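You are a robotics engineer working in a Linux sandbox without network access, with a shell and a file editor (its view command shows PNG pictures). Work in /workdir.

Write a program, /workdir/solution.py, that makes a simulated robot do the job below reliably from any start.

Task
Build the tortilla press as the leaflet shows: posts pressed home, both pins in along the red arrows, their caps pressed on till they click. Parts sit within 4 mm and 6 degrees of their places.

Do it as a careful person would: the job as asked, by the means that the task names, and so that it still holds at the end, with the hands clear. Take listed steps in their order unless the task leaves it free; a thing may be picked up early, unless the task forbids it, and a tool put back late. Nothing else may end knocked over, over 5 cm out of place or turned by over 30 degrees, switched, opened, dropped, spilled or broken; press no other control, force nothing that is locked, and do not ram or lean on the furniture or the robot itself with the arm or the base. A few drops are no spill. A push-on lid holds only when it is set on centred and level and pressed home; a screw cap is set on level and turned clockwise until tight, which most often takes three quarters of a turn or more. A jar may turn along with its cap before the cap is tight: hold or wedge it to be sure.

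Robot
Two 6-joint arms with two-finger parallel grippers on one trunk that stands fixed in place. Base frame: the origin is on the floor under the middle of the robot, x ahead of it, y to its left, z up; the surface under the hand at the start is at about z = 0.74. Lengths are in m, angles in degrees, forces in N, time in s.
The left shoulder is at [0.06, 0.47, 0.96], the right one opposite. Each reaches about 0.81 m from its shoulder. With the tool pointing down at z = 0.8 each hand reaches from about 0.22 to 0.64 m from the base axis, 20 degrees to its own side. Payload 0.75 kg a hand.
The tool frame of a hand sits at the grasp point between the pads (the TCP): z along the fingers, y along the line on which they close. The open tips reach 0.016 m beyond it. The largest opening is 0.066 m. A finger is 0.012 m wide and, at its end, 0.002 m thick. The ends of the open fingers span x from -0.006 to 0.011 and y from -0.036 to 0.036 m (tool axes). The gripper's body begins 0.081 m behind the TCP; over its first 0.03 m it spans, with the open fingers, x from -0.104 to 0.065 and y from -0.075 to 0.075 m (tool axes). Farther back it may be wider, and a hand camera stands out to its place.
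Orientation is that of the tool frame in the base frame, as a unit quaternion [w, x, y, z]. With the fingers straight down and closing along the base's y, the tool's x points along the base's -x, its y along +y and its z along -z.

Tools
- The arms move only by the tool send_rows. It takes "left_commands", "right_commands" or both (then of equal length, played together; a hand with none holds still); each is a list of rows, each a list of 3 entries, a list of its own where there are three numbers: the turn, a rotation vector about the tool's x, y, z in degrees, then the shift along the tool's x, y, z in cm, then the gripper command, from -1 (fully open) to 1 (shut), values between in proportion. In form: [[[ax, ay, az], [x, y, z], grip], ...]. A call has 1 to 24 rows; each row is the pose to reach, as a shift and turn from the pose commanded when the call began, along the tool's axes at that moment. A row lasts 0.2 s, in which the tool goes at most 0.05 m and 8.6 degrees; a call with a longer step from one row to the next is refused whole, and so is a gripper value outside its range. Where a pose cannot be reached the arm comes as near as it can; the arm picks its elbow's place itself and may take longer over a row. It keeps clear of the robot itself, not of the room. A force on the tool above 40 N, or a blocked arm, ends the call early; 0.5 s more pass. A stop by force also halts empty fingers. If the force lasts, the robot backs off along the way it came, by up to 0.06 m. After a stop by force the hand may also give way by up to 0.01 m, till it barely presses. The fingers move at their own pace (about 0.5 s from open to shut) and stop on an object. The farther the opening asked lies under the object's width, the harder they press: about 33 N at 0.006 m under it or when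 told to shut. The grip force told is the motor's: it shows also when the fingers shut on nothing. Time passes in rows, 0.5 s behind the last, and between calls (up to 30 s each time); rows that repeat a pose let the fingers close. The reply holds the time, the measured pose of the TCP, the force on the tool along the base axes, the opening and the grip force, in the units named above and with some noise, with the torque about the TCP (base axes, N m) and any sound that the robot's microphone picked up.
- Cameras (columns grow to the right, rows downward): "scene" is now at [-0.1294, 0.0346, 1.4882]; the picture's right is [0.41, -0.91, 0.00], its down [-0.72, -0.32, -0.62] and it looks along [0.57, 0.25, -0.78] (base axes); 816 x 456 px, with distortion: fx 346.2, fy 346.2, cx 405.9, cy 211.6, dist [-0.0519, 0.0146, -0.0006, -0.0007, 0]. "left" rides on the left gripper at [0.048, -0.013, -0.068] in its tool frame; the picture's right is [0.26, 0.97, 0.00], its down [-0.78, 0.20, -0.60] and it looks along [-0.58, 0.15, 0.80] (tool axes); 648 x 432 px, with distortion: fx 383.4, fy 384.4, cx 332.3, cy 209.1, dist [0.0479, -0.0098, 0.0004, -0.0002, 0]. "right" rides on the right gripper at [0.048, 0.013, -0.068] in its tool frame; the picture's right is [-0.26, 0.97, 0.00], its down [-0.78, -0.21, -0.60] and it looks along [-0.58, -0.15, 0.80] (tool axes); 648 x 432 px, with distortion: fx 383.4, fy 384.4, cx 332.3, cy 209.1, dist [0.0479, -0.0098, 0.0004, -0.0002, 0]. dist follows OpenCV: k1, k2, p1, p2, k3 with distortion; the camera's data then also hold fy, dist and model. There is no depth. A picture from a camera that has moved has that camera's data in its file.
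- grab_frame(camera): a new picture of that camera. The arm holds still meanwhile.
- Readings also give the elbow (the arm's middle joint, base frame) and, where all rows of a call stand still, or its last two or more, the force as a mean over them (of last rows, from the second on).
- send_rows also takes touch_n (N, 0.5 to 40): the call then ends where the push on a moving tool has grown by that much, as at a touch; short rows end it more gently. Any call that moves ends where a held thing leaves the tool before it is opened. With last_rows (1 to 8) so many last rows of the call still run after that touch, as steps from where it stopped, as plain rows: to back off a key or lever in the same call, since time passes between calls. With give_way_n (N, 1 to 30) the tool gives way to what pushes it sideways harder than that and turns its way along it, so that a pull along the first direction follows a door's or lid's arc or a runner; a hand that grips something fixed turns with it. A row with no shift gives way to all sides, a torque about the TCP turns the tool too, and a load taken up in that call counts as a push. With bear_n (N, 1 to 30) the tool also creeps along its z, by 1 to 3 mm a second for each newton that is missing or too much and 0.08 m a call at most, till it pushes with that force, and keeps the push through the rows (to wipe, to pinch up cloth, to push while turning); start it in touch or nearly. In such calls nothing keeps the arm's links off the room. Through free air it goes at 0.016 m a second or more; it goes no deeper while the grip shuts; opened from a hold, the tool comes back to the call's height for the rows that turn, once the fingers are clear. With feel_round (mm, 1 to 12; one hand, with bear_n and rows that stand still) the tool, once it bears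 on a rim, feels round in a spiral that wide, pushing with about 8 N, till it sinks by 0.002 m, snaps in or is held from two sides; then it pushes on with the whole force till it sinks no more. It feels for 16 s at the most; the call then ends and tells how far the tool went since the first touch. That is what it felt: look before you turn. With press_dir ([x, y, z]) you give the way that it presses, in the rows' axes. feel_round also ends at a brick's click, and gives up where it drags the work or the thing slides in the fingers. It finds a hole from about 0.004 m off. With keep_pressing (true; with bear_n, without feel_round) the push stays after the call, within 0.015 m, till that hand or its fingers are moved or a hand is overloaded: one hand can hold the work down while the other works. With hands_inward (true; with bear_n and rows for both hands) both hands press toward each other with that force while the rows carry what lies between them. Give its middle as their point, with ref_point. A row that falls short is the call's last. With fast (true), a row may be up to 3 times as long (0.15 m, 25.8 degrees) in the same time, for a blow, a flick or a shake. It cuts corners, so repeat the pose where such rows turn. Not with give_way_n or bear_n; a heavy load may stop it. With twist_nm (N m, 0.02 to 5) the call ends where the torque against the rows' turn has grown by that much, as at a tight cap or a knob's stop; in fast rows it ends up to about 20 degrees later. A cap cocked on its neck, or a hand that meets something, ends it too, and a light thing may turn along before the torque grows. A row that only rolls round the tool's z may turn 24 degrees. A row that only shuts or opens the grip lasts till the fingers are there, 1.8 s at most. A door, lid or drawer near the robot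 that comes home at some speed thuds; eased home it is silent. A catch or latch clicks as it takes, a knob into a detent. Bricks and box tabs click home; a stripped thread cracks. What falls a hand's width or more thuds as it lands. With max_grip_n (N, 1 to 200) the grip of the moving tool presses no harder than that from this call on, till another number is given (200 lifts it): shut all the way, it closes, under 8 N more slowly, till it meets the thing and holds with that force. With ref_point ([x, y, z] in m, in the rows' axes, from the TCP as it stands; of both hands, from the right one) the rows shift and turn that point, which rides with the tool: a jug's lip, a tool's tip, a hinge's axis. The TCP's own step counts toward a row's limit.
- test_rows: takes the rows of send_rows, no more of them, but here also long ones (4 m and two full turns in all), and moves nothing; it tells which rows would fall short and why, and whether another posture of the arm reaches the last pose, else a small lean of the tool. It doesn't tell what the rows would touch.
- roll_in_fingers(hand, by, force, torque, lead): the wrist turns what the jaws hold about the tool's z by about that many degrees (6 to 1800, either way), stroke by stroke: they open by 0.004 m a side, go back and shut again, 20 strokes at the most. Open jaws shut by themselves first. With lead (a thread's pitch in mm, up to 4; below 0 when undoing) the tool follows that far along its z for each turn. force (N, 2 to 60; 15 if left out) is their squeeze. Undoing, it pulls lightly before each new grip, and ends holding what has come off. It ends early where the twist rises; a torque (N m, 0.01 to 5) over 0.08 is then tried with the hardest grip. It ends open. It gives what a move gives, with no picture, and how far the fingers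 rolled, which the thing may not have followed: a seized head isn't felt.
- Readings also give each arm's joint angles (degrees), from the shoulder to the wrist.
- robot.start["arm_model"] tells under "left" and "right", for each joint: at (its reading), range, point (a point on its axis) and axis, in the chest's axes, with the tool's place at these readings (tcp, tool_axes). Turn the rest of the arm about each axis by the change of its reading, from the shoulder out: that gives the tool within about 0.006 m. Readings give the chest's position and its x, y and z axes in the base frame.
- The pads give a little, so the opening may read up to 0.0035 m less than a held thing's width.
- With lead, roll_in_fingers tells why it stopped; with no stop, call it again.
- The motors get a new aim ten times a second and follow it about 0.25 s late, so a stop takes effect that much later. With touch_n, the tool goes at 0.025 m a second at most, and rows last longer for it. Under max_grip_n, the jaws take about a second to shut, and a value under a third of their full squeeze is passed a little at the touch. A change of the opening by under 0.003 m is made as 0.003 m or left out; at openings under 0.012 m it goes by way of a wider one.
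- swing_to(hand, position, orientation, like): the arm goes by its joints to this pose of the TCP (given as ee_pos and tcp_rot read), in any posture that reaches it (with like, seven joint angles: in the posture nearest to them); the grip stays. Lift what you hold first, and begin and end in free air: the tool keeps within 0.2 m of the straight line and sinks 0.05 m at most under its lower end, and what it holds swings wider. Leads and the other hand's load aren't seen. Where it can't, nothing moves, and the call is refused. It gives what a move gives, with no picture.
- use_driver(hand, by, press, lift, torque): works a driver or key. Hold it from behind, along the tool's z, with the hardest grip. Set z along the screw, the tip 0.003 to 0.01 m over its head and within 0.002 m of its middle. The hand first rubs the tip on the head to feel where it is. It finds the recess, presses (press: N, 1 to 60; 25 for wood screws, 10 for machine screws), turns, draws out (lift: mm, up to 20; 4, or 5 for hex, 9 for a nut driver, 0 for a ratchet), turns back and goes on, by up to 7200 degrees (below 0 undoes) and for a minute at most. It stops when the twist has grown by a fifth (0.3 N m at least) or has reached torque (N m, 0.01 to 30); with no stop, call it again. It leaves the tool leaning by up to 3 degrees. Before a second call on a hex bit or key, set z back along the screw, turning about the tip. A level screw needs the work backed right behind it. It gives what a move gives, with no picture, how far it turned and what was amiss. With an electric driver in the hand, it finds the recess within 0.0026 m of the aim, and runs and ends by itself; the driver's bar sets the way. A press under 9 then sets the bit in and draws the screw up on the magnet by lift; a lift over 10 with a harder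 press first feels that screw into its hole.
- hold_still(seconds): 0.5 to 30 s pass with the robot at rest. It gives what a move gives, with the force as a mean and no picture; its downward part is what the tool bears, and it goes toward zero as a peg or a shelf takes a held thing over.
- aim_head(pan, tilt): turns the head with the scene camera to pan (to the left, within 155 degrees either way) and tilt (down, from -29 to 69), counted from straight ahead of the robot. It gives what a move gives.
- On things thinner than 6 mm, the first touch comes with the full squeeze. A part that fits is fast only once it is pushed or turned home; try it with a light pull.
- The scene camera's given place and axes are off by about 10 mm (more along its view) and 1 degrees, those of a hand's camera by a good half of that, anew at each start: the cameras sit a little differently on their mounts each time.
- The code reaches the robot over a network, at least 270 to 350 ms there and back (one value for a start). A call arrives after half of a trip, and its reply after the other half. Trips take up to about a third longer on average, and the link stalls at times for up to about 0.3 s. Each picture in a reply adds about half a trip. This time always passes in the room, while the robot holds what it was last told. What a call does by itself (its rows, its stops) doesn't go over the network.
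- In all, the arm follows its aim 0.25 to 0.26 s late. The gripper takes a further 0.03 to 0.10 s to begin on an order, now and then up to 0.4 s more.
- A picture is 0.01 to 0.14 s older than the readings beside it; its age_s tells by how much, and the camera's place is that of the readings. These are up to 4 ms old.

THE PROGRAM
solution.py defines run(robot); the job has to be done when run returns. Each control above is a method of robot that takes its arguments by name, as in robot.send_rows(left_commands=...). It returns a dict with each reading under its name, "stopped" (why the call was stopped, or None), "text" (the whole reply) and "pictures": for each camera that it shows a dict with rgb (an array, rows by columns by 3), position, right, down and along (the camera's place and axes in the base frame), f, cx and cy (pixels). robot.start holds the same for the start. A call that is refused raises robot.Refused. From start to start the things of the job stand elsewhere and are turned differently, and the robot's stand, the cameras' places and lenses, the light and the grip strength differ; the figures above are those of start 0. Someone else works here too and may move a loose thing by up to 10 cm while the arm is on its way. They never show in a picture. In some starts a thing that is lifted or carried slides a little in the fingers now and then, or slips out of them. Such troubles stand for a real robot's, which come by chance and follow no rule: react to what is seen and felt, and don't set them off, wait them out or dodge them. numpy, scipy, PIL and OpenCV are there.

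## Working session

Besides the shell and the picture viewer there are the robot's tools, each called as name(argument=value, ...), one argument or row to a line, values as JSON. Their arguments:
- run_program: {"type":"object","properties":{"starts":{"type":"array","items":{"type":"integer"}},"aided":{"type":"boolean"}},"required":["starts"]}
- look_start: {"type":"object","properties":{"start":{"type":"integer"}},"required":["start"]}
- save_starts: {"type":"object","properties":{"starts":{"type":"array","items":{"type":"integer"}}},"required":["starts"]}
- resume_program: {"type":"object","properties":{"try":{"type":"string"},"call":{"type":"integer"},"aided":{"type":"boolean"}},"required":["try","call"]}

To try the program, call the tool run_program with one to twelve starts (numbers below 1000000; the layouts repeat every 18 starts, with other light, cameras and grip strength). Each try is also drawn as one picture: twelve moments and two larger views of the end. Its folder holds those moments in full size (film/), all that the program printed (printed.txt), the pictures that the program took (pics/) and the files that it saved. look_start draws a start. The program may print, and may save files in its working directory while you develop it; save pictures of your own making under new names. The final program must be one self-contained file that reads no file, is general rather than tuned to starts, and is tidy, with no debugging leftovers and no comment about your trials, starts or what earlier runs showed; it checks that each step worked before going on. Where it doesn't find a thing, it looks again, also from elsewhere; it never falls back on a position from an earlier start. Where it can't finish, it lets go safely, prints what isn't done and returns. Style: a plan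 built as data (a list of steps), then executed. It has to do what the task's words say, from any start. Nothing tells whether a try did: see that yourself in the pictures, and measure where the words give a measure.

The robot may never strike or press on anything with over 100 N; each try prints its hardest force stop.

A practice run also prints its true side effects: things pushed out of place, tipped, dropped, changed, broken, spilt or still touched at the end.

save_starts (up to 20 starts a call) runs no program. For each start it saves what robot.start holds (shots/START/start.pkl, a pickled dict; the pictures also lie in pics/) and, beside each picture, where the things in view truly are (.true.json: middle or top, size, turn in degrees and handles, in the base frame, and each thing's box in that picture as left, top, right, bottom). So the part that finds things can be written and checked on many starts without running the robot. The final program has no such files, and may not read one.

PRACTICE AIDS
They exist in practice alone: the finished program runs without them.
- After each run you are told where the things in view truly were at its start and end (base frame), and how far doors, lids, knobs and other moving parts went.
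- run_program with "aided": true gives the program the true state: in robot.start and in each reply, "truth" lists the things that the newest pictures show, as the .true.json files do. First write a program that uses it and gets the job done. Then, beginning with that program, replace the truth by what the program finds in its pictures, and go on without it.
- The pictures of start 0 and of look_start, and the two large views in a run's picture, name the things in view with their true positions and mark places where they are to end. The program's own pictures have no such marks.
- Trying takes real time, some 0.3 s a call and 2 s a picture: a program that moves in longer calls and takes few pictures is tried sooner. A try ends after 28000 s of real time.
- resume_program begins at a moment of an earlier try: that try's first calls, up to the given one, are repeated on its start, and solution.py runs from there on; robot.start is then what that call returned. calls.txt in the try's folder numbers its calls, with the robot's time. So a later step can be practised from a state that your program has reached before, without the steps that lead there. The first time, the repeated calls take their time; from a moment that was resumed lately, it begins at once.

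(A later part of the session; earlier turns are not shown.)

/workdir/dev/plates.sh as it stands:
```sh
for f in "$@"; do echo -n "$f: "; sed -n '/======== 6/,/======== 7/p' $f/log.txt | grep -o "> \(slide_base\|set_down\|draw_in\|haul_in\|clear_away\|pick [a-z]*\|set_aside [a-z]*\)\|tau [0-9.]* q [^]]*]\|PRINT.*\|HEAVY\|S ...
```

run_program(
  starts=[152,188,170,154,172,190,119,112,109,107,103,97],
  aided=true,
)

```text
start 152: the program ran to its end; ended at 675 s after 361 calls; force stops 0; side effects: none; picture: runs/029_start152/film.png
truly, at the start (base frame, m): tortilla press base middle [0.498, -0.068, 0.757], turned -93.0 degrees; press plate middle [0.577, 0.131, 0.761], turned -88.0 degrees; lever middle [0.562, 0.302, 0.751], turned -71.0 degrees; steel pin middle [0.463, -0.326, 0.757], turned -28.0 degrees; steel pin middle [0.42, -0.303, 0.757], turned -28.0 degrees; short post middle [0.504, -0.2, 0.75], turned 179.0 degrees; short post middle [0.724, -0.287, 0.75], turned 95.0 degrees; tall post middle [0.617, -0.272, 0.75], turned 76.0 degrees; tall post middle [0.381, -0.231, 0.75], turned -158.0 degrees; red cap middle [0.418, -0.409, 0.756], turned -28.0 degrees; red cap middle [0.376, -0.386, 0.756], turned -28.0 degrees; pin rest middle [0.43, -0.338, 0.748], turned -118.0 degrees
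truly, at the end (base frame, m): tortilla press base middle [0.41, 0.006, 0.757], turned -88.0 degrees; press plate middle [0.431, 0.007, 0.795], turned -88.0 degrees; lever middle [0.562, 0.302, 0.751], turned -71.0 degrees; steel pin middle [0.463, -0.326, 0.757], turned -28.0 degrees; steel pin middle [0.42, -0.303, 0.757], turned -28.0 degrees; short post middle [0.521, 0.038, 0.788], turned -88.0 degrees; short post middle [0.523, -0.02, 0.788], turned -88.0 degrees; tall post middle [0.297, 0.032, 0.799], turned -88.0 degrees; tall post middle [0.299, -0.026, 0.799], turned -88.0 degrees; red cap middle [0.418, -0.409, 0.756], turned -28.0 degrees; red cap middle [0.376, -0.386, 0.756], turned -28.0 degrees; pin rest middle [0.43, -0.338, 0.748], turned -118.0 degrees; leaflet middle [0.877, 0.0, 0.873], turned -87.0 degrees

start 188: the program ran to its end; ended at 630 s after 331 calls; force stops 0; side effects: none; picture: runs/029_start188/film.png
truly, at the start (base frame, m): tortilla press base middle [0.498, -0.068, 0.757], turned -93.0 degrees; press plate middle [0.577, 0.131, 0.761], turned -88.0 degrees; lever middle [0.562, 0.302, 0.751], turned -71.0 degrees; steel pin middle [0.463, -0.326, 0.757], turned -28.0 degrees; steel pin middle [0.42, -0.303, 0.757], turned -28.0 degrees; short post middle [0.504, -0.2, 0.75], turned 179.0 degrees; short post middle [0.724, -0.286, 0.75], turned 95.0 degrees; tall post middle [0.617, -0.272, 0.75], turned 76.0 degrees; tall post middle [0.381, -0.231, 0.75], turned -158.0 degrees; red cap middle [0.418, -0.409, 0.756], turned -28.0 degrees; red cap middle [0.376, -0.386, 0.756], turned -28.0 degrees; pin rest middle [0.43, -0.338, 0.748], turned -118.0 degrees
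truly, at the end (base frame, m): tortilla press base middle [0.417, 0.02, 0.757], turned -90.0 degrees; press plate middle [0.437, 0.021, 0.795], turned -90.0 degrees; lever middle [0.562, 0.302, 0.751], turned -71.0 degrees; steel pin middle [0.463, -0.326, 0.757], turned -28.0 degrees; steel pin middle [0.42, -0.303, 0.757], turned -28.0 degrees; short post middle [0.529, 0.049, 0.788], turned -90.0 degrees; short post middle [0.529, -0.009, 0.788], turned -91.0 degrees; tall post middle [0.305, 0.05, 0.799], turned -91.0 degrees; tall post middle [0.305, -0.008, 0.799], turned -90.0 degrees; red cap middle [0.418, -0.409, 0.756], turned -28.0 degrees; red cap middle [0.376, -0.386, 0.756], turned -28.0 degrees; leaflet middle [0.877, 0.0, 0.873], turned -87.0 degrees; pin rest middle [0.43, -0.338, 0.748], turned -118.0 degrees

start 170: the program ran to its end; ended at 640 s after 341 calls; force stops 0; side effects: none; picture: runs/029_start170/film.png
truly, at the start (base frame, m): tortilla press base middle [0.498, -0.068, 0.757], turned -93.0 degrees; press plate middle [0.577, 0.131, 0.761], turned -88.0 degrees; lever middle [0.562, 0.302, 0.751], turned -71.0 degrees; steel pin middle [0.463, -0.326, 0.757], turned -28.0 degrees; steel pin middle [0.42, -0.303, 0.757], turned -28.0 degrees; short post middle [0.504, -0.2, 0.75], turned 179.0 degrees; short post middle [0.724, -0.287, 0.75], turned 95.0 degrees; tall post middle [0.617, -0.272, 0.75], turned 76.0 degrees; tall post middle [0.381, -0.231, 0.75], turned -158.0 degrees; red cap middle [0.418, -0.409, 0.756], turned -28.0 degrees; red cap middle [0.376, -0.386, 0.756], turned -28.0 degrees; pin rest middle [0.43, -0.338, 0.748], turned -118.0 degrees
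truly, at the end (base frame, m): tortilla press base middle [0.407, 0.026, 0.757], turned -88.0 degrees; press plate middle [0.427, 0.028, 0.795], turned -87.0 degrees; lever middle [0.562, 0.302, 0.751], turned -71.0 degrees; steel pin middle [0.463, -0.326, 0.757], turned -28.0 degrees; steel pin middle [0.42, -0.303, 0.757], turned -28.0 degrees; short post middle [0.518, 0.06, 0.788], turned -88.0 degrees; short post middle [0.52, 0.002, 0.788], turned -88.0 degrees; tall post middle [0.294, 0.05, 0.799], turned -87.0 degrees; tall post middle [0.297, -0.008, 0.799], turned -88.0 degrees; red cap middle [0.418, -0.409, 0.756], turned -28.0 degrees; red cap middle [0.376, -0.386, 0.756], turned -28.0 degrees; pin rest middle [0.43, -0.338, 0.748], turned -118.0 degrees; leaflet middle [0.877, 0.0, 0.873], turned -87.0 degrees

start 154: the program ran to its end; ended at 748 s after 383 calls; force stops 0; side effects: none; picture: runs/029_start154/film.png
truly, at the start (base frame, m): tortilla press base middle [0.542, -0.054, 0.757], turned -100.0 degrees; press plate middle [0.586, 0.206, 0.761], turned 156.0 degrees; lever middle [0.59, 0.388, 0.751], turned -83.0 degrees; steel pin middle [0.421, -0.265, 0.757], turned -17.0 degrees; steel pin middle [0.375, -0.251, 0.757], turned -17.0 degrees; short post middle [0.667, -0.348, 0.75], turned 13.0 degrees; short post middle [0.535, -0.339, 0.75], turned -1.0 degrees; tall post middle [0.529, -0.227, 0.75], turned 168.0 degrees; tall post middle [0.661, -0.244, 0.75], turned -156.0 degrees; red cap middle [0.394, -0.355, 0.756], turned -17.0 degrees; red cap middle [0.348, -0.341, 0.756], turned -17.0 degrees; pin rest middle [0.391, -0.283, 0.748], turned -107.0 degrees
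truly, at the end (base frame, m): tortilla press base middle [0.41, 0.009, 0.757], turned -91.0 degrees; press plate middle [0.43, 0.01, 0.795], turned -91.0 degrees; lever middle [0.59, 0.388, 0.751], turned -83.0 degrees; steel pin middle [0.421, -0.265, 0.757], turned -17.0 degrees; steel pin middle [0.375, -0.251, 0.757], turned -17.0 degrees; short post middle [0.521, -0.021, 0.788], turned -91.0 degrees; short post middle [0.522, 0.037, 0.788], turned -91.0 degrees; tall post middle [0.298, 0.04, 0.799], turned -91.0 degrees; tall post middle [0.297, -0.018, 0.799], turned -91.0 degrees; red cap middle [0.394, -0.355, 0.756], turned -17.0 degrees; red cap middle [0.348, -0.341, 0.756], turned -17.0 degrees; pin rest middle [0.391, -0.283, 0.748], turned -107.0 degrees; leaflet middle [0.874, -0.093, 0.873], turned -98.0 degrees

start 172: the program ran to its end; ended at 690 s after 351 calls; force stops 0; side effects: none; picture: runs/029_start172/film.png
truly, at the start (base frame, m): tortilla press base middle [0.542, -0.054, 0.757], turned -100.0 degrees; press plate middle [0.586, 0.206, 0.761], turned 156.0 degrees; lever middle [0.59, 0.388, 0.751], turned -83.0 degrees; steel pin middle [0.421, -0.265, 0.757], turned -17.0 degrees; steel pin middle [0.375, -0.251, 0.757], turned -17.0 degrees; short post middle [0.667, -0.348, 0.75], turned 13.0 degrees; short post middle [0.535, -0.339, 0.75], turned -1.0 degrees; tall post middle [0.529, -0.227, 0.75], turned 168.0 degrees; tall post middle [0.661, -0.244, 0.75], turned -156.0 degrees; red cap middle [0.394, -0.355, 0.756], turned -17.0 degrees; red cap middle [0.348, -0.341, 0.756], turned -17.0 degrees; pin rest middle [0.391, -0.283, 0.748], turned -107.0 degrees
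truly, at the end (base frame, m): tortilla press base middle [0.419, 0.004, 0.757], turned -93.0 degrees; press plate middle [0.439, 0.004, 0.795], turned -93.0 degrees; lever middle [0.59, 0.388, 0.751], turned -83.0 degrees; steel pin middle [0.421, -0.265, 0.757], turned -17.0 degrees; steel pin middle [0.375, -0.251, 0.757], turned -17.0 degrees; short post middle [0.53, -0.031, 0.788], turned -94.0 degrees; short post middle [0.533, 0.027, 0.788], turned -93.0 degrees; tall post middle [0.309, 0.039, 0.799], turned -93.0 degrees; tall post middle [0.306, -0.019, 0.799], turned -94.0 degrees; red cap middle [0.394, -0.355, 0.756], turned -17.0 degrees; red cap middle [0.348, -0.341, 0.756], turned -17.0 degrees; pin rest middle [0.391, -0.283, 0.748], turned -107.0 degrees; leaflet middle [0.874, -0.093, 0.873], turned -98.0 degrees

start 190: the program ran to its end; ended at 687 s after 359 calls; force stops 0; side effects: none; picture: runs/029_start190/film.png
truly, at the start (base frame, m): tortilla press base middle [0.542, -0.054, 0.757], turned -100.0 degrees; press plate middle [0.586, 0.206, 0.761], turned 156.0 degrees; lever middle [0.59, 0.388, 0.751], turned -83.0 degrees; steel pin middle [0.421, -0.265, 0.757], turned -17.0 degrees; steel pin middle [0.375, -0.251, 0.757], turned -17.0 degrees; short post middle [0.667, -0.348, 0.75], turned 13.0 degrees; short post middle [0.535, -0.338, 0.75], turned -1.0 degrees; tall post middle [0.529, -0.227, 0.75], turned 168.0 degrees; tall post middle [0.661, -0.243, 0.75], turned -156.0 degrees; red cap middle [0.394, -0.355, 0.756], turned -17.0 degrees; red cap middle [0.348, -0.341, 0.756], turned -17.0 degrees; pin rest middle [0.391, -0.283, 0.748], turned -107.0 degrees
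truly, at the end (base frame, m): tortilla press base middle [0.415, 0.006, 0.757], turned -93.0 degrees; press plate middle [0.434, 0.005, 0.795], turned -93.0 degrees; lever middle [0.59, 0.388, 0.751], turned -83.0 degrees; steel pin middle [0.421, -0.265, 0.757], turned -17.0 degrees; steel pin middle [0.375, -0.251, 0.757], turned -17.0 degrees; short post middle [0.525, -0.029, 0.788], turned -93.0 degrees; short post middle [0.528, 0.029, 0.788], turned -93.0 degrees; tall post middle [0.304, 0.041, 0.799], turned -93.0 degrees; tall post middle [0.301, -0.017, 0.799], turned -93.0 degrees; red cap middle [0.394, -0.355, 0.756], turned -17.0 degrees; red cap middle [0.348, -0.341, 0.756], turned -17.0 degrees; pin rest middle [0.391, -0.283, 0.748], turned -107.0 degrees; leaflet middle [0.874, -0.093, 0.873], turned -98.0 degrees

start 119: the program ran to its end; ended at 564 s after 299 calls; force stops 0; side effects: none; picture: runs/029_start119/film.png
truly, at the start (base frame, m): tortilla press base middle [0.512, 0.029, 0.757], turned -93.0 degrees; press plate middle [0.571, 0.23, 0.761], turned -90.0 degrees; lever middle [0.579, 0.423, 0.751], turned 120.0 degrees; steel pin middle [0.469, -0.21, 0.757], turned -8.0 degrees; steel pin middle [0.421, -0.203, 0.757], turned -8.0 degrees; short post middle [0.393, -0.103, 0.75], turned -15.0 degrees; short post middle [0.553, -0.336, 0.75], turned 144.0 degrees; tall post middle [0.685, -0.131, 0.75], turned 54.0 degrees; tall post middle [0.668, -0.224, 0.75], turned 7.0 degrees; red cap middle [0.455, -0.303, 0.756], turned -8.0 degrees; red cap middle [0.408, -0.296, 0.756], turned -8.0 degrees; pin rest middle [0.442, -0.233, 0.748], turned -98.0 degrees
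truly, at the end (base frame, m): tortilla press base middle [0.404, 0.009, 0.757], turned -80.0 degrees; press plate middle [0.424, 0.014, 0.795], turned -80.0 degrees; lever middle [0.579, 0.423, 0.751], turned 120.0 degrees; steel pin middle [0.469, -0.21, 0.757], turned -8.0 degrees; steel pin middle [0.421, -0.203, 0.757], turned -8.0 degrees; short post middle [0.51, 0.057, 0.788], turned -80.0 degrees; short post middle [0.52, 0.0, 0.788], turned -80.0 degrees; tall post middle [0.299, -0.039, 0.799], turned -80.0 degrees; tall post middle [0.289, 0.019, 0.799], turned -80.0 degrees; red cap middle [0.455, -0.303, 0.756], turned -8.0 degrees; red cap middle [0.408, -0.296, 0.756], turned -8.0 degrees; pin rest middle [0.442, -0.233, 0.748], turned -98.0 degrees; leaflet middle [0.877, -0.064, 0.873], turned -89.0 degrees

start 112: the program ran to its end; ended at 696 s after 380 calls; force stops 0; side effects: none; picture: runs/029_start112/film.png
truly, at the start (base frame, m): tortilla press base middle [0.42, -0.069, 0.757], turned -89.0 degrees; press plate middle [0.418, 0.137, 0.761], turned -82.0 degrees; lever middle [0.415, 0.313, 0.751], turned -77.0 degrees; steel pin middle [0.288, -0.318, 0.757], turned 5.0 degrees; steel pin middle [0.24, -0.323, 0.757], turned 5.0 degrees; short post middle [0.401, -0.259, 0.75], turned -74.0 degrees; short post middle [0.563, -0.38, 0.75], turned -147.0 degrees; tall post middle [0.493, -0.225, 0.75], turned -7.0 degrees; tall post middle [0.416, -0.407, 0.75], turned -109.0 degrees; red cap middle [0.296, -0.412, 0.756], turned 5.0 degrees; red cap middle [0.249, -0.416, 0.756], turned 5.0 degrees; pin rest middle [0.267, -0.346, 0.748], turned -85.0 degrees; leaflet middle [0.741, -0.101, 0.873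], turned -87.0 degrees
truly, at the end (base frame, m): tortilla press base middle [0.379, 0.005, 0.757], turned -90.0 degrees; press plate middle [0.399, 0.005, 0.795], turned -90.0 degrees; lever middle [0.415, 0.313, 0.751], turned -77.0 degrees; steel pin middle [0.288, -0.318, 0.757], turned 5.0 degrees; steel pin middle [0.24, -0.323, 0.757], turned 5.0 degrees; short post middle [0.491, 0.034, 0.788], turned -90.0 degrees; short post middle [0.491, -0.024, 0.788], turned -90.0 degrees; tall post middle [0.267, 0.034, 0.799], turned -90.0 degrees; tall post middle [0.267, -0.024, 0.799], turned -90.0 degrees; red cap middle [0.296, -0.412, 0.756], turned 5.0 degrees; red cap middle [0.249, -0.416, 0.756], turned 5.0 degrees; leaflet middle [0.741, -0.101, 0.873], turned -87.0 degrees; pin rest middle [0.267, -0.346, 0.748], turned -85.0 degrees
#58 first short post: the short post is not where it was

start 109: the program ran to its end; ended at 517 s after 282 calls; force stops 0; side effects: none; picture: runs/029_start109/film.png
truly, at the start (base frame, m): tortilla press base middle [0.349, -0.064, 0.757], turned -94.0 degrees; press plate middle [0.358, 0.216, 0.761], turned -68.0 degrees; lever middle [0.41, 0.444, 0.751], turned 115.0 degrees; steel pin middle [0.294, -0.268, 0.757], turned -6.0 degrees; steel pin middle [0.246, -0.263, 0.757], turned -6.0 degrees; short post middle [0.395, -0.36, 0.75], turned 118.0 degrees; short post middle [0.331, -0.473, 0.75], turned -136.0 degrees; tall post middle [0.411, -0.258, 0.75], turned -28.0 degrees; tall post middle [0.656, -0.211, 0.75], turned -18.0 degrees; red cap middle [0.284, -0.362, 0.756], turned -6.0 degrees; red cap middle [0.236, -0.356, 0.756], turned -6.0 degrees; pin rest middle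 [0.268, -0.292, 0.748], turned -96.0 degrees; leaflet middle [0.712, 0.088, 0.873], turned -89.0 degrees
truly, at the end (base frame, m): tortilla press base middle [0.379, -0.004, 0.757], turned -90.0 degrees; press plate middle [0.4, -0.003, 0.795], turned -90.0 degrees; lever middle [0.41, 0.444, 0.751], turned 115.0 degrees; steel pin middle [0.294, -0.268, 0.757], turned -6.0 degrees; steel pin middle [0.246, -0.263, 0.757], turned -6.0 degrees; short post middle [0.491, 0.026, 0.788], turned -90.0 degrees; short post middle [0.491, -0.032, 0.788], turned -90.0 degrees; tall post middle [0.267, -0.033, 0.799], turned -90.0 degrees; tall post middle [0.267, 0.025, 0.799], turned -90.0 degrees; red cap middle [0.284, -0.362, 0.756], turned -6.0 degrees; red cap middle [0.236, -0.356, 0.756], turned -6.0 degrees; leaflet middle [0.712, 0.088, 0.873], turned -89.0 degrees; pin rest middle [0.268, -0.292, 0.748], turned -96.0 degrees
#79 second short post: the short post lies otherwise than expected

start 107: the program ran to its end; ended at 658 s after 338 calls; force stops 0; side effects: none; picture: runs/029_start107/film.png
truly, at the start (base frame, m): tortilla press base middle [0.434, -0.102, 0.757], turned -97.0 degrees; press plate middle [0.428, 0.142, 0.761], turned -98.0 degrees; lever middle [0.422, 0.318, 0.751], turned -74.0 degrees; steel pin middle [0.398, -0.284, 0.757], turned 4.0 degrees; steel pin middle [0.35, -0.288, 0.757], turned 4.0 degrees; short post middle [0.638, -0.157, 0.75], turned 171.0 degrees; short post middle [0.501, -0.346, 0.75], turned -32.0 degrees; tall post middle [0.612, -0.407, 0.75], turned 14.0 degrees; tall post middle [0.362, -0.475, 0.75], turned 58.0 degrees; red cap middle [0.404, -0.378, 0.756],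 turned 4.0 degrees; red cap middle [0.356, -0.381, 0.756], turned 4.0 degrees; pin rest middle [0.376, -0.312, 0.748], turned -86.0 degrees
truly, at the end (base frame, m): tortilla press base middle [0.385, -0.035, 0.757], turned -93.0 degrees; press plate middle [0.405, -0.036, 0.795], turned -93.0 degrees; lever middle [0.422, 0.318, 0.751], turned -74.0 degrees; steel pin middle [0.398, -0.284, 0.757], turned 4.0 degrees; steel pin middle [0.35, -0.288, 0.757], turned 4.0 degrees; short post middle [0.495, -0.07, 0.788], turned -94.0 degrees; short post middle [0.499, -0.013, 0.788], turned -94.0 degrees; tall post middle [0.272, -0.057, 0.799], turned -94.0 degrees; tall post middle [0.275, 0.001, 0.799], turned -94.0 degrees; red cap middle [0.404, -0.378, 0.756], turned 4.0 degrees; red cap middle [0.356, -0.381, 0.756], turned 4.0 degrees; pin rest middle [0.376, -0.312, 0.748], turned -86.0 degrees; leaflet middle [0.824, 0.015, 0.873], turned -93.0 degrees
#59 first short post: the short post slipped out of the right hand
#151 second short post: the short post slipped out of the right hand

start 103: the program ran to its end; ended at 557 s after 289 calls; force stops 0; side effects: none; picture: runs/029_start103/film.png
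truly, at the start (base frame, m): tortilla press base middle [0.376, -0.049, 0.757], turned -106.0 degrees; press plate middle [0.355, 0.207, 0.761], turned -98.0 degrees; lever middle [0.392, 0.418, 0.751], turned -62.0 degrees; steel pin middle [0.365, -0.259, 0.757], turned -6.0 degrees; steel pin middle [0.317, -0.254, 0.757], turned -6.0 degrees; short post middle [0.449, -0.247, 0.75], turned 167.0 degrees; short post middle [0.469, -0.45, 0.75], turned -171.0 degrees; tall post middle [0.361, -0.454, 0.75], turned -177.0 degrees; tall post middle [0.564, -0.284, 0.75], turned 131.0 degrees; red cap middle [0.354, -0.353, 0.756], turned -6.0 degrees; red cap middle [0.306, -0.347, 0.756], turned -6.0 degrees; pin rest middle [0.338, -0.282, 0.748], turned -96.0 degrees
truly, at the end (base frame, m): tortilla press base middle [0.376, -0.015, 0.757], turned -89.0 degrees; press plate middle [0.396, -0.014, 0.795], turned -89.0 degrees; lever middle [0.392, 0.418, 0.751], turned -62.0 degrees; steel pin middle [0.365, -0.259, 0.757], turned -7.0 degrees; steel pin middle [0.317, -0.254, 0.757], turned -7.0 degrees; short post middle [0.489, -0.042, 0.788], turned -89.0 degrees; short post middle [0.488, 0.016, 0.788], turned -89.0 degrees; tall post middle [0.264, 0.012, 0.799], turned -89.0 degrees; tall post middle [0.265, -0.046, 0.799], turned -89.0 degrees; red cap middle [0.354, -0.353, 0.756], turned -6.0 degrees; red cap middle [0.306, -0.347, 0.756], turned -6.0 degrees; leaflet middle [0.783, -0.149, 0.873], turned -85.0 degrees; pin rest middle [0.338, -0.282, 0.748], turned -96.0 degrees

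start 97: the program ran to its end; ended at 721 s after 374 calls; force stops 0; side effects: none; picture: runs/029_start97/film.png
truly, at the start (base frame, m): tortilla press base middle [0.442, -0.034, 0.757], turned -101.0 degrees; press plate middle [0.512, 0.202, 0.761], turned -90.0 degrees; lever middle [0.459, 0.385, 0.751], turned -95.0 degrees; steel pin middle [0.487, -0.229, 0.757], turned 10.0 degrees; steel pin middle [0.439, -0.238, 0.757], turned 10.0 degrees; short post middle [0.294, -0.401, 0.75], turned -114.0 degrees; short post middle [0.586, -0.215, 0.75], turned 24.0 degrees; tall post middle [0.338, -0.274, 0.75], turned 59.0 degrees; tall post middle [0.639, -0.405, 0.75], turned 161.0 degrees; red cap middle [0.504, -0.322, 0.756], turned 10.0 degrees; red cap middle [0.457, -0.33, 0.756], turned 10.0 degrees; pin rest middle [0.468, -0.259, 0.748], turned -80.0 degrees
truly, at the end (base frame, m): tortilla press base middle [0.38, -0.026, 0.757], turned -103.0 degrees; press plate middle [0.399, -0.03, 0.795], turned -103.0 degrees; lever middle [0.459, 0.385, 0.751], turned -95.0 degrees; steel pin middle [0.487, -0.229, 0.757], turned 10.0 degrees; steel pin middle [0.439, -0.238, 0.757], turned 10.0 degrees; short post middle [0.495, -0.023, 0.788], turned -103.0 degrees; short post middle [0.482, -0.08, 0.788], turned -103.0 degrees; tall post middle [0.277, 0.027, 0.799], turned -103.0 degrees; tall post middle [0.264, -0.029, 0.799], turned 77.0 degrees; red cap middle [0.504, -0.322, 0.756], turned 10.0 degrees; red cap middle [0.457, -0.33, 0.756], turned 10.0 degrees; pin rest middle [0.468, -0.259, 0.748], turned -80.0 degrees; leaflet middle [0.823, -0.144, 0.873], turned -86.0 degrees
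#39 first short post: the short post is not where it was
```

```bash
cd /workdir && ls && ls src dev runs | head -120 && cat build.sh && wc -l src/*.py
```

```text
build.sh
dev
pics
runs
shots
solution.py
src
start0
dev:
G.pkl
blk.py
c1.py
c2.py
c3.py
c4.py
c5.py
calls.py
capgap.py
caps.py
crop.py
dev.py
devrt.py
dry.py
e1.py
e2.py
e3.py
ed.py
endcheck.py
enters.py
fake.py
final.py
fitview.py
forcetips.py
geo.py
joints.py
kin.py
lay.py
lg
lift.py
lift2.py
mont.py
off.py
parts_dev.py
plates.sh
plt.py
presses.py
rec.py
replay.py
restgap.py
resume.py
see.py
sh
shapes.py
solution_v1.py
solution_v2.py
src_v1
src_v2
tfind.py
tmouth.py
top.py
track.py
util.py
x1.py
x2.py
x_drop.py
x_pass.py
x_press.py

runs:
002_start3
003_start2
004_start2
005_start13
005_start4
005_start5
006_start11
006_start2
006_start4
006_start8
007_start18
007_start19
007_start20
007_start21
007_start22
007_start23
007_start24
007_start25
007_start26
008_start27
008_start28
008_start29
008_start30
008_start31
008_start32
008_start33
008_start34
008_start35
009_start23
010_start19
010_start23
010_start27
010_start31
011_start36
011_start37
011_start38
011_start40
011_start41
011_start42
011_start43
011_start44
011_start45
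011_start46
011_start47
011_start49
012_start48
012_start50
012_start51
012_start52
012_start53
012_start54
012_start55
012_start57
012_start58
012_start60
012_start62
012_start65
013_start56
013_start70
#!/bin/bash
# usage: build.sh [extra dev files...]
cd /workdir
cat src/[a-z]_*.py | sed -E 's/^from [a-z]_[a-z]+ import \*$//' > /tmp/sol.py
for f in "$@"; do echo >> /tmp/sol.py; cat $f >> /tmp/sol.py; done
cp /tmp/sol.py solution.py; python3 -c "import ast;ast.parse(open('/workdir/solution.py').read())" && wc -l solution.py
   116 src/a_geo.py
   198 src/b_shapes.py
   138 src/c_arms.py
   285 src/d_see.py
   130 src/e_find.py
   132 src/f_world.py
   301 src/g_rig.py
   356 src/h_look.py
   318 src/i_plan.py
   457 src/j_handle.py
   422 src/k_build.py
    70 src/l_job.py
  2923 total
```

```bash
cd /workdir && dev/plates.sh runs/029_* 2>&1 | head -120
```

```text
runs/029_start103: > pick left tau 6.92 q [ 21.5 124.7] tau 10.96 q [47.7 59.3] tau 11.01 q [49.1 59.5] tau 11.01 q [49.6 59.8] tau 11.01 q [49.6 59.7] 
runs/029_start107: > pick left tau 8.84 q [ 32.9 101.3] tau 11.41 q [52.7 49.8] tau 11.40 q [53.1 50.4] tau 11.44 q [54.  50.5] tau 11.44 q [54.7 50.5] tau 11.44 q [54.6 50.3] 
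runs/029_start109: > pick left tau 7.32 q [ 25.  117.6] tau 10.85 q [46.6 62.6] tau 10.90 q [48.3 62.9] tau 10.90 q [48.6 63.1] 
runs/029_start112: > pick left tau 9.04 q [34.7 97.9] > slide_base tau 10.69 q [43.8 67. ] tau 10.73 q [44.5 65.7] tau 10.78 q [45.8 63.8] tau 10.81 q [47.  64.2] tau 10.83 q [47.4 64.1] 
runs/029_start119: > pick left tau 10.25 q [42.5 81.9] tau 11.01 q [48.1 59.3] tau 11.05 q [49.4 59.6] tau 11.01 q [49.4 60.5] 
runs/029_start152: > pick left tau 11.33 q [54.5 58.6] > haul_in > slide_base tau 11.03 q [49.1 58.8] tau 11.05 q [50.3 59.4] tau 11.07 q [50.8 59. ] 
runs/029_start154: > draw_in > slide_base > pick left tau 9.38 q [39.8 88.4] tau 11.01 q [47.8 60.3] tau 11.01 q [48.5 59.6] tau 11.18 q [51.4 53.6] tau 11.21 q [52.4 54.2] tau 11.19 q [52.5 54.8] tau 11.19 q [52.6 54.7] 
runs/029_start170: > pick left tau 11.35 q [54.6 58.5] > haul_in > slide_base tau 10.69 q [45.3 65.7] tau 10.74 q [46.6 65.9] tau 10.72 q [46.7 66.5] 
runs/029_start172: > draw_in > slide_base > pick left tau 9.86 q [45.5 76.5] tau 11.16 q [49.3 57.7] tau 11.19 q [50.6 58.1] tau 11.17 q [50.9 58.9] 
runs/029_start188: > pick left tau 11.34 q [54.5 58.6] > haul_in > slide_base tau 10.85 q [46.5 62.9] tau 10.89 q [48.  63.4] tau 10.88 q [48.2 63.9] 
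runs/029_start190: > draw_in > slide_base > pick left tau 9.38 q [39.7 88.4] tau 11.08 q [48.6 59. ] tau 11.10 q [49.7 59.8] tau 11.10 q [50.3 60.2] tau 11.10 q [50.3 59.9] 
runs/029_start97: > pick left tau 9.46 q [37.5 92.5] tau 11.13 q [48.7 58. ] tau 11.14 q [49.8 57.6] tau 11.21 q [51.  56.6] tau 11.19 q [51.4 57.3] tau 11.19 q [51.4 57.1] 
```

```bash
cd /workdir && rm -rf dev/src_v3 && cp -r src dev/src_v3 && ./build.sh && awk 'length>120' solution.py | wc -l && cp solution.py dev/solution_v3.py && grep -n "STOP_AT\|open(\|pickle\|truth" solution.py; sed -n 1,460p solution.py
```

```text
2923 solution.py
0
"""Builds the tortilla press: four posts, the plate and the lever, two pins and their caps.

The parts are found by fitting their shapes to the cameras' pictures. The same pictures tell a Kalman filter how far off
the arms' readings are, so that one hand can set a part in while the other watches it or holds against it.
The job itself is the list PLAN at the end of the file."""
from contextlib import suppress
from functools import lru_cache, partial
from typing import NamedTuple

import cv2
import numpy as np
from scipy.spatial import ConvexHull
from scipy.spatial.transform import Rotation

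# ---------------------------------------------------------------- geometry

inv = np.linalg.inv
norm = np.linalg.norm
X, Y, Z = np.eye(3)


def pose(R=None, p=(0, 0, 0)):
    R, p = np.eye(3) if R is None else R, np.asarray(p, float)
    T = np.zeros(np.broadcast_shapes(R.shape[:-2], p.shape[:-1]) + (4, 4))
    T[..., :3, :3], T[..., :3, 3], T[..., 3, 3] = R, p, 1
    return T


def shift(x=0.0, y=0.0, z=0.0):
    return pose(None, np.stack(np.broadcast_arrays(x, y, z), -1))


def about(axis, degrees):
    a = np.radians(degrees)
    T = np.tile(np.eye(4), np.shape(a) + (1, 1))
    i, j = (axis + 1) % 3, (axis + 2) % 3
    T[..., i, i] = T[..., j, j] = np.cos(a)
    T[..., j, i], T[..., i, j] = np.sin(a), -np.sin(a)
    return T


def Rx(degrees):
    return about(0, degrees)


def Ry(degrees):
    return about(1, degrees)


def Rz(degrees):
    return about(2, degrees)


def turn(vector):
    """The turn by a rotation vector in degrees."""
    return pose(Rotation.from_rotvec(vector, degrees=True).as_matrix())


def move(T, points):
    points = np.asarray(points, float)
    if points.ndim == 1:
        return T[..., :3, :3] @ points + T[..., :3, 3]
    return points @ np.swapaxes(T[..., :3, :3], -1, -2) + T[..., None, :3, 3]


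def twist(v):
    """Pose of a step given as a shift in m and a turn in rad."""
    v = np.asarray(v, float)
    return pose(Rotation.from_rotvec(v[..., 3:]).as_matrix(), v[..., :3])


def twist_of(T):
    return np.concatenate([T[..., :3, 3], Rotation.from_matrix(T[..., :3, :3]).as_rotvec()], -1)


def gap(A, B):
    """Distance in m and angle in degrees between two poses."""
    v = twist_of(inv(A) @ B)
    return norm(v[..., :3], axis=-1), np.degrees(norm(v[..., 3:], axis=-1))


def between(A, B, count):
    """Poses on the straight way from A to B, without A."""
    return A @ twist(np.arange(1, count + 1)[:, None] / count * twist_of(inv(A) @ B))


def adjoint(T):
    R = T[:3, :3]
    return np.block([[R, np.cross(T[:3, 3], R.T).T], [np.zeros((3, 3)), R]])


def unit(v):
    return v / np.maximum(norm(v, axis=-1, keepdims=True), 1e-12)


def angle(a, b):
    return np.degrees(np.arccos(np.clip(np.sum(unit(a) * unit(b), -1), -1, 1)))


def aligned(a, b):
    """The least turn that takes direction a to direction b."""
    return turn(unit(np.cross(a, b)) * angle(a, b))


def wrap(a):
    return (a + 180) % 360 - 180


def spread(mm, degrees):
    """Covariance of a pose from its standard deviations along and about its axes."""
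    return np.diag(np.r_[np.ones(3) * mm / 1000, np.radians(np.ones(3) * degrees)] ** 2)


def grid(*axes):
    """Every combination of the given values, as one flat array for each."""
    return [a.ravel() for a in np.meshgrid(*axes, indexing='ij')]


# ---------------------------------------------------------------- shapes

ROUND, SHARP, OPENING, MARK = range(4)
OAK, PINE, WALNUT, RED, STEEL, BLACK = range(6)
BORE = 0.0055


class Shape:
    """Convex solids, with points along their edges and round the holes and marks on them.

    Each row holds a point, the step to the next, the normals on both sides, the kind of edge and the material."""

    def __init__(self):
        self.solids, self.corners, self.stuffs, self.marks, self.rows = [], [], [], [], []

    def _edge(self, a, b, n1, n2, kind, stuff, pitch):
        count = max(1, int(round(norm(b - a) / pitch)))
        for s in (np.arange(count) + 0.5) / count:
            self.rows.append(np.r_[a + s * (b - a), (b - a) / count, n1, n2, kind, stuff])

    def loft(self, rings, stuff, pitch=0.002):
        """Adds the solid that is spanned by a row of rings with equally many corners."""
        rings = np.array(rings, float)
        m, k = rings.shape[:2]
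        middle = rings.mean((0, 1))
        nxt = np.roll(rings, -1, 1)
        side = unit(np.cross(nxt[1:] - rings[:-1], rings[1:] - nxt[:-1]))
        side *= np.sign(np.sum(side * (rings[:-1] - middle), -1, keepdims=True))
        ends = [unit(np.cross(r - r.mean(0), np.roll(r, -1, 0) - r.mean(0)).sum(0)) for r in rings[[0, -1]]]
        ends = [n * np.sign(n @ (r[0] - middle)) for n, r in zip(ends, rings[[0, -1]])]
        normals = np.vstack([side.reshape(-1, 3), ends])
        points = rings.reshape(-1, 3)
        self.solids.append(np.c_[normals, (points @ normals.T).max(0)])
        self.corners.append(points)
        self.stuffs.append(stuff)
        for i in range(m):
            for j in range(k):
                edges = [(nxt[i, j], side[i - 1, j] if i else ends[0], side[i, j] if i < m - 1 else ends[1])]
                if i < m - 1:
                    edges.append((rings[i + 1, j], side[i, j - 1], side[i, j]))
                for b, n1, n2 in edges:
                    self._edge(rings[i, j], b, n1, n2, SHARP if n1 @ n2 < 0.5 else ROUND, stuff, pitch)
        return self

    def outline(self, points, normal, kind, stuff):
        points, normal = np.array(points, float), np.array(normal, float)
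        nxt = np.roll(points, -1, 0)
        sense = np.sign(np.cross(points, nxt).sum(0) @ normal)
        self.marks.append(points)
        for a, b in zip(points, nxt):
            self._edge(a, b, normal, sense * unit(np.cross(b - a, normal)), kind, stuff, 0.0015)
        return self

    def bore(self, half, y, z, stuff):
        for s in (-1, 1):
            self.outline(disc(s * half, BORE) + (0, y, z), (s, 0, 0), OPENING, stuff)
        return self

    def done(self):
        """Drops the edges that are buried where solids meet."""
        rows = np.array(self.rows)
        keep = np.ones(len(rows), bool)
        for n1, n2 in ((rows[:, 6:9], rows[:, 9:12]), (rows[:, 9:12], rows[:, 6:9])):
            probe = rows[:, :3] + 0.0004 * n1 - 0.0003 * unit(n2 - n1 * np.sum(n1 * n2, 1, keepdims=True))
            for planes in self.solids:
                keep &= (probe @ planes[:, :3].T > planes[:, 3]).any(1)
        self.rows = rows[keep | (rows[:, 12] >= OPENING)]
        self.points = np.vstack(self.corners)
        self.middle = (self.points.min(0) + self.points.max(0)) / 2
        self.radius = norm(self.points - self.middle, axis=1).max()
        self.skin = thin(np.vstack([self.points, self.rows[:, :3]]), max(0.007, self.radius / 9))
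        return self


def thin(points, pitch):
    return points[np.unique(np.floor(points / pitch).astype(int), axis=0, return_index=True)[1]]


def rect(x, y, z, y0=0.0):
    return np.array([(-x, y0 - y, z), (x, y0 - y, z), (x, y0 + y, z), (-x, y0 + y, z)])


def ring(x0, x1, y0, y1, z):
    return np.array([(x0, y0, z), (x1, y0, z), (x1, y1, z), (x0, y1, z)])


def section(x, y, z0, z1):
    return np.array([(-x, y, z0), (x, y, z0), (x, y, z1), (-x, y, z1)])


def disc(x, radius, sides=24):
    a = np.arange(sides) * 2 * np.pi / sides
    return np.c_[np.full(sides, x), radius * np.cos(a), radius * np.sin(a)]


def solids_at(solids, T):
    out = []
    for planes in solids:
        n = planes[:, :3] @ T[:3, :3].T
        out.append(np.c_[n, planes[:, 3] + n @ T[:3, 3]])
    return out


def combined(bodies):
    """One shape made of several, which are given as pairs of a pose and a shape."""
    whole = Shape()
    for T, shape in bodies:
        whole.solids += solids_at(shape.solids, T)
        whole.corners += [move(T, corners) for corners in shape.corners]
        directions = shape.rows[:, 3:12].reshape(-1, 3, 3) @ T[:3, :3].T
        whole.rows += list(np.c_[move(T, shape.rows[:, :3]), directions.reshape(-1, 9), shape.rows[:, 12:]])
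    return whole.done()


def outside(points, solids):
    """How far each point lies outside the solids, at the least; below zero inside."""
    return np.min([(points @ planes[:, :3].T - planes[:, 3]).max(-1) for planes in solids], 0)


# ---------------------------------------------------------------- the kit
# In the base's frame the arrows point along x and the short posts stand at +y. All holes run along x.

TABLE = 0.74
DECK = 0.034
SOCKET_X, SOCKET_Y, TENON = 0.029, 0.112, 0.020
POST_HEIGHT = {'short post': 0.048, 'tall post': 0.070}
POST_HOLE = {'short post': 0.031, 'tall post': 0.053}
RIB_TOP, SHAFT, HEAD, CAP, KNOB = 0.042, 0.094, 0.014, 0.020, 0.011


def base_shape():
    shape = Shape().loft([rect(0.085, 0.138, 0), rect(0.085, 0.138, DECK)], OAK, 0.003)
    half = [(-0.0803, 0.0035), (-0.0603, 0.0035), (-0.0603, 0.010)]
    arrow = np.array([(x, y, DECK) for x, y in half + [(-0.0452, 0)] + [(x, -y) for x, y in half[::-1]]])
    for y, length in ((SOCKET_Y, 0.0145), (-SOCKET_Y, 0.0115)):
        for x in (-SOCKET_X, SOCKET_X):
            shape.outline(rect(0.0105, length, DECK, y) + (x, 0, 0), Z, OPENING, OAK)
        shape.outline(arrow + (0, y, 0), Z, MARK, RED)
    return shape.done()


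def post_shape(kind, body, tenon, stuff):
    shape = Shape().loft([rect(0.01, body, 0), rect(0.01, body, POST_HEIGHT[kind])], stuff)
    shape.loft([rect(0.008, tenon - 0.002, -TENON), rect(0.01, tenon, 0.002 - TENON), rect(0.01, tenon, 0)], stuff)
    return shape.bore(0.01, 0, POST_HOLE[kind], stuff).done()


def plate_shape():
    profile = (0.0838, 0), (0.085, 0.0012), (0.085, 0.0188), (0.0838, 0.02)
    shape = Shape().loft([rect(w, w, z) for w, z in profile], OAK, 0.003)
    shape.loft([section(0.018, y, 0.02, RIB_TOP) for y in (-0.07, 0.127)], OAK)
    return shape.bore(0.018, SOCKET_Y, POST_HOLE['short post'], OAK).done()


def lever_shape():
    shape = Shape().loft([section(w, y, 0, 0.022) for w, y in ((0.018, -0.015), (0.018, 0.17), (0.012, 0.214))], PINE)
    shape.loft([section(w, y, 0, 0.022) for w, y in ((0.012, 0.214), (0.012, 0.2635), (0.007, 0.27))], PINE)
    return shape.bore(0.018, 0, 0.011, PINE).done()


def knob(x0, x1, bevel0, bevel1):
    return [disc(x0, KNOB - bevel0), disc(x0 + bevel0, KNOB), disc(x1 - bevel1, KNOB), disc(x1, KNOB - bevel1)]


def pin_shape():
    shape = Shape().loft(knob(-HEAD, 0, 0.0016, 0.0006), BLACK)
    return shape.loft([disc(0, 0.0049), disc(SHAFT - 0.002, 0.0049), disc(SHAFT, 0.0029)], STEEL).done()


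def cap_shape():
    return Shape().loft(knob(0, CAP, 0.0006, 0.0016), RED).outline(disc(0, BORE), -X, OPENING, RED).done()


def rest_shape():
    shape = Shape().loft([rect(0.088, 0.046, 0), rect(0.088, 0.046, 0.004)], PINE, 0.003)
    edges = len(shape.rows)
    saddles = (-0.054, -0.046, 0.011, 0.016), (0.002, 0.010, 0.011, 0.016), (0.055, 0.083, 0.012, 0.0078)
    for y in (-0.024, 0.024):
        for x0, x1, half, top in saddles:
            shape.loft([ring(x0, x1, y - half, y + half, z) for z in (0.004, top)], PINE, 0.01)
    del shape.rows[edges:]
    return shape.done()


SHAPES = {
    'base': base_shape(),
    'plate': plate_shape(),
    'lever': lever_shape(),
    'rest': rest_shape(),
    'short post': post_shape('short post', 0.018, 0.014, WALNUT),
    'tall post': post_shape('tall post', 0.016, 0.011, PINE),
    'pin': pin_shape(),
    'cap': cap_shape(),
}
ON_REST = {f'{kind} {i + 1}': (kind, shift(x, y, 0.0163)) for kind, x in (('pin', -0.066), ('cap', 0.058))
           for i, y in enumerate((-0.024, 0.024))}


# ---------------------------------------------------------------- the arms

SIDES = {'left': -1, 'right': 1}
OTHER = {'left': 'right', 'right': 'left'}
UPPER, SKEW, FORE, REACH = np.hypot(0.3, 0.06), np.degrees(np.arctan2(0.3, 0.06)), 0.3, 0.1998
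LOWEST, HIGHEST = np.array([[-170, -98, 21, -168, -99, -168], [170, 64, 168, 168, 120, 168]])
WIDEST, LIFTABLE = 0.066, 10.4
# In tool axes: a finger's sections as x0, x1, y0, y1, z, and the boxes of the gripper's body as x0, x1, y, z0, z1.
FINGER = [(-0.0004, 0.0098, 0.0, 0.001, 0.0158), (-0.018, 0.0195, 0.0047, 0.0233, -0.034),
          (-0.018, 0.0275, 0.0047, 0.036, -0.039), (-0.026, 0.033, 0.006, 0.040, -0.05),
          (-0.03, 0.033, 0.007, 0.041, -0.081)]
HOUSING = [(-0.035, 0.04, 0.075, -0.081, -0.111), (-0.104, -0.03, 0.035, -0.081, -0.14),
           (0.03, 0.066, 0.035, -0.056, -0.1), (-0.04, 0.04, 0.045, -0.111, -0.2)]


def shoulder(side):
    return np.array([0.06, -SIDES[side] * 0.47, 0.96])


def links(side, q):
    """Frames at the six joints and at the tool."""
    q, s = np.moveaxis(np.asarray(q, float), -1, 0), SIDES[side]
    frames = [pose(None, shoulder(side)) @ Rz(s * q[0])]
    for step in (Ry(q[1] - SKEW), shift(UPPER) @ Ry(q[2] - 90 + SKEW), shift(FORE) @ Rx(s * q[3]), Ry(q[4]),
                 Rx(s * q[5]), shift(REACH) @ Ry(90)):
        frames.append(frames[-1] @ step)
    return frames


def tool_at(side, q):
    return links(side, q)[-1]


def jacobian(side, q):
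    """The tool's twist, in its own axes, for a radian of each joint."""
    frames, s = links(side, q), SIDES[side]
    axes = np.array([F[:3, :3] @ a for F, a in zip(frames, (s * Z, Y, Y, s * X, Y, s * X))])
    return adjoint(inv(frames[-1])) @ np.c_[np.cross([F[:3, 3] for F in frames[:6]], axes), axes].T


def burden(side, q, weight):
    """The torque on the shoulder from the arm and its load. Beyond LIFTABLE it holds and lowers, but doesn't lift."""
    frames = links(side, q)
    elbow, wrist, tool = (norm((frames[i][..., :3, 3] - shoulder(side))[..., :2], axis=-1) for i in (2, 3, 6))
    return 8.6 * elbow + 7.75 * wrist + (2.65 + weight) * tool


def joints_for(side, T, flip):
    """Joint angles for tool poses, with the wrist bent one way (1) or the other (-1); NaN out of reach."""
    s = SIDES[side]
    wrist = T[..., :3, 3] - REACH * T[..., :3, 2] - shoulder(side)
    d = norm(wrist, axis=-1)
    azimuth = np.degrees(np.arctan2(wrist[..., 1], wrist[..., 0]))
    rise = np.degrees(np.arcsin(wrist[..., 2] / d))
    with np.errstate(invalid='ignore'):
        a, b = [np.degrees(np.arccos((u * u + d * d - v * v) / (2 * u * d))) for u, v in ((UPPER, FORE), (FORE, UPPER))]
    M = Ry(rise - b) @ Rz(-azimuth) @ T @ Ry(-90)
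    return np.stack([s * azimuth, SKEW - rise - a, 90 - SKEW + a + b,
                     s * np.degrees(np.arctan2(flip * M[..., 1, 0], -flip * M[..., 2, 0])),
                     flip * np.degrees(np.arccos(np.clip(M[..., 0, 0], -1, 1))),
                     s * np.degrees(np.arctan2(flip * M[..., 0, 1], flip * M[..., 0, 2]))], -1)


def joints_near(side, T, q):
    both = np.stack([joints_for(side, T, flip) for flip in (1, -1)])
    both = q + wrap(both - q)
    return np.where((abs(both[0] - q).sum(-1) <= abs(both[1] - q).sum(-1))[..., None], both[0], both[1])


def finger_rings(opening, s):
    return [ring(x0, x1, s * (opening / 2 + y0), s * (opening / 2 + y1), z) for x0, x1, y0, y1, z in FINGER]


def finger_shape(opening):
    """The outline of the fingertips, as the hand's own camera sees it."""
    shape = Shape()
    for s in (-1, 1):
        shape.loft(finger_rings(opening, s)[:2], BLACK, 0.001)
    shape.done().rows[:, 12] = ROUND
    shape.rows = shape.rows[shape.rows[:, 2] > -0.02]
    return shape


def housed(shape):
    for x0, x1, y, z0, z1 in HOUSING:
        shape.loft([ring(x0, x1, -y, y, z) for z in (z0, z1)], BLACK, 0.02)
    return shape.done()


@lru_cache(None)
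def hand_shape(millimetres):
    shape = Shape()
    for s in (-1, 1):
        rings = finger_rings(millimetres / 1000, s)
        shape.loft(rings[:2], BLACK, 0.005).loft(rings[1:4], BLACK, 0.02).loft(rings[3:], BLACK, 0.02)
    points = np.vstack([housed(shape).points, shape.rows[:, :3]])
    tips = points[:, 2] > -0.03
    shape.skin = np.vstack([thin(points[tips], 0.005), thin(points[~tips], 0.02)])
    return shape


def hand(opening):
    return hand_shape(int(round(opening * 1000)))


def bar(x0, x1, y, z0, z1):
    return Shape().loft([ring(x0, x1, -y, y, z) for z in (z0, z1)], BLACK, 0.03).done()


LIMBS = {1: bar(0.08, UPPER + 0.03, 0.045, -0.04, 0.06), 2: bar(-0.03, FORE + 0.025, 0.042, -0.035, 0.035)}
BULK = housed(Shape())
TRUNK = bar(-0.3, 0.188, 0.62, 0.6, 0.826)
AMPLE = 0.05


def arm_bodies(side, q, opening):
    """The hand and the limbs of an arm, as pairs of a pose and a shape."""
    frames = links(side, q)
    return [(frames[-1], hand(opening))] + [(frames[i], shape) for i, shape in LIMBS.items()]


def clearance(bodies, obstacles, floor=True):
    """The least room, up to AMPLE, between moving bodies (many poses each) and fixed ones."""
    least = np.full(len(bodies[0][0]), AMPLE)
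    for T, shape in bodies:
        if floor:
            least = np.minimum(least, (shape.skin @ T[:, 2, :3].T + T[:, 2, 3]).min(0) - TABLE)
        for place, other in obstacles:
            rel = inv(place) @ T
            close = outside(move(rel, shape.middle), other.solids) < shape.radius + AMPLE
            near = np.flatnonzero(close & (least > -0.004))
            if len(near):
                rel = rel[near].astype(np.float32)
                least[near] = np.min([least[near], outside(move(rel, shape.skin), other.solids).min(1),
                                      outside(move(inv(rel), other.skin), shape.solids).min(1)], 0)
    return least


# ---------------------------------------------------------------- fitting shapes to pictures

# Hues (red over blue, green over both) of each material, counted from the table's, with their spread.
HUES = np.array([[0.92, 0.03], [0.78, 0.05], [0.66, -0.07], [1.25, -0.35], [0.25, 0], [0.27, 0]], np.float32)
SPREAD = np.array([[0.33, 0.13], [0.33, 0.13], [0.30, 0.13], [0.50, 0.25], [0.35, 0.15], [0.28, 0.15]], np.float32)
UNSEEN = 0.35
```

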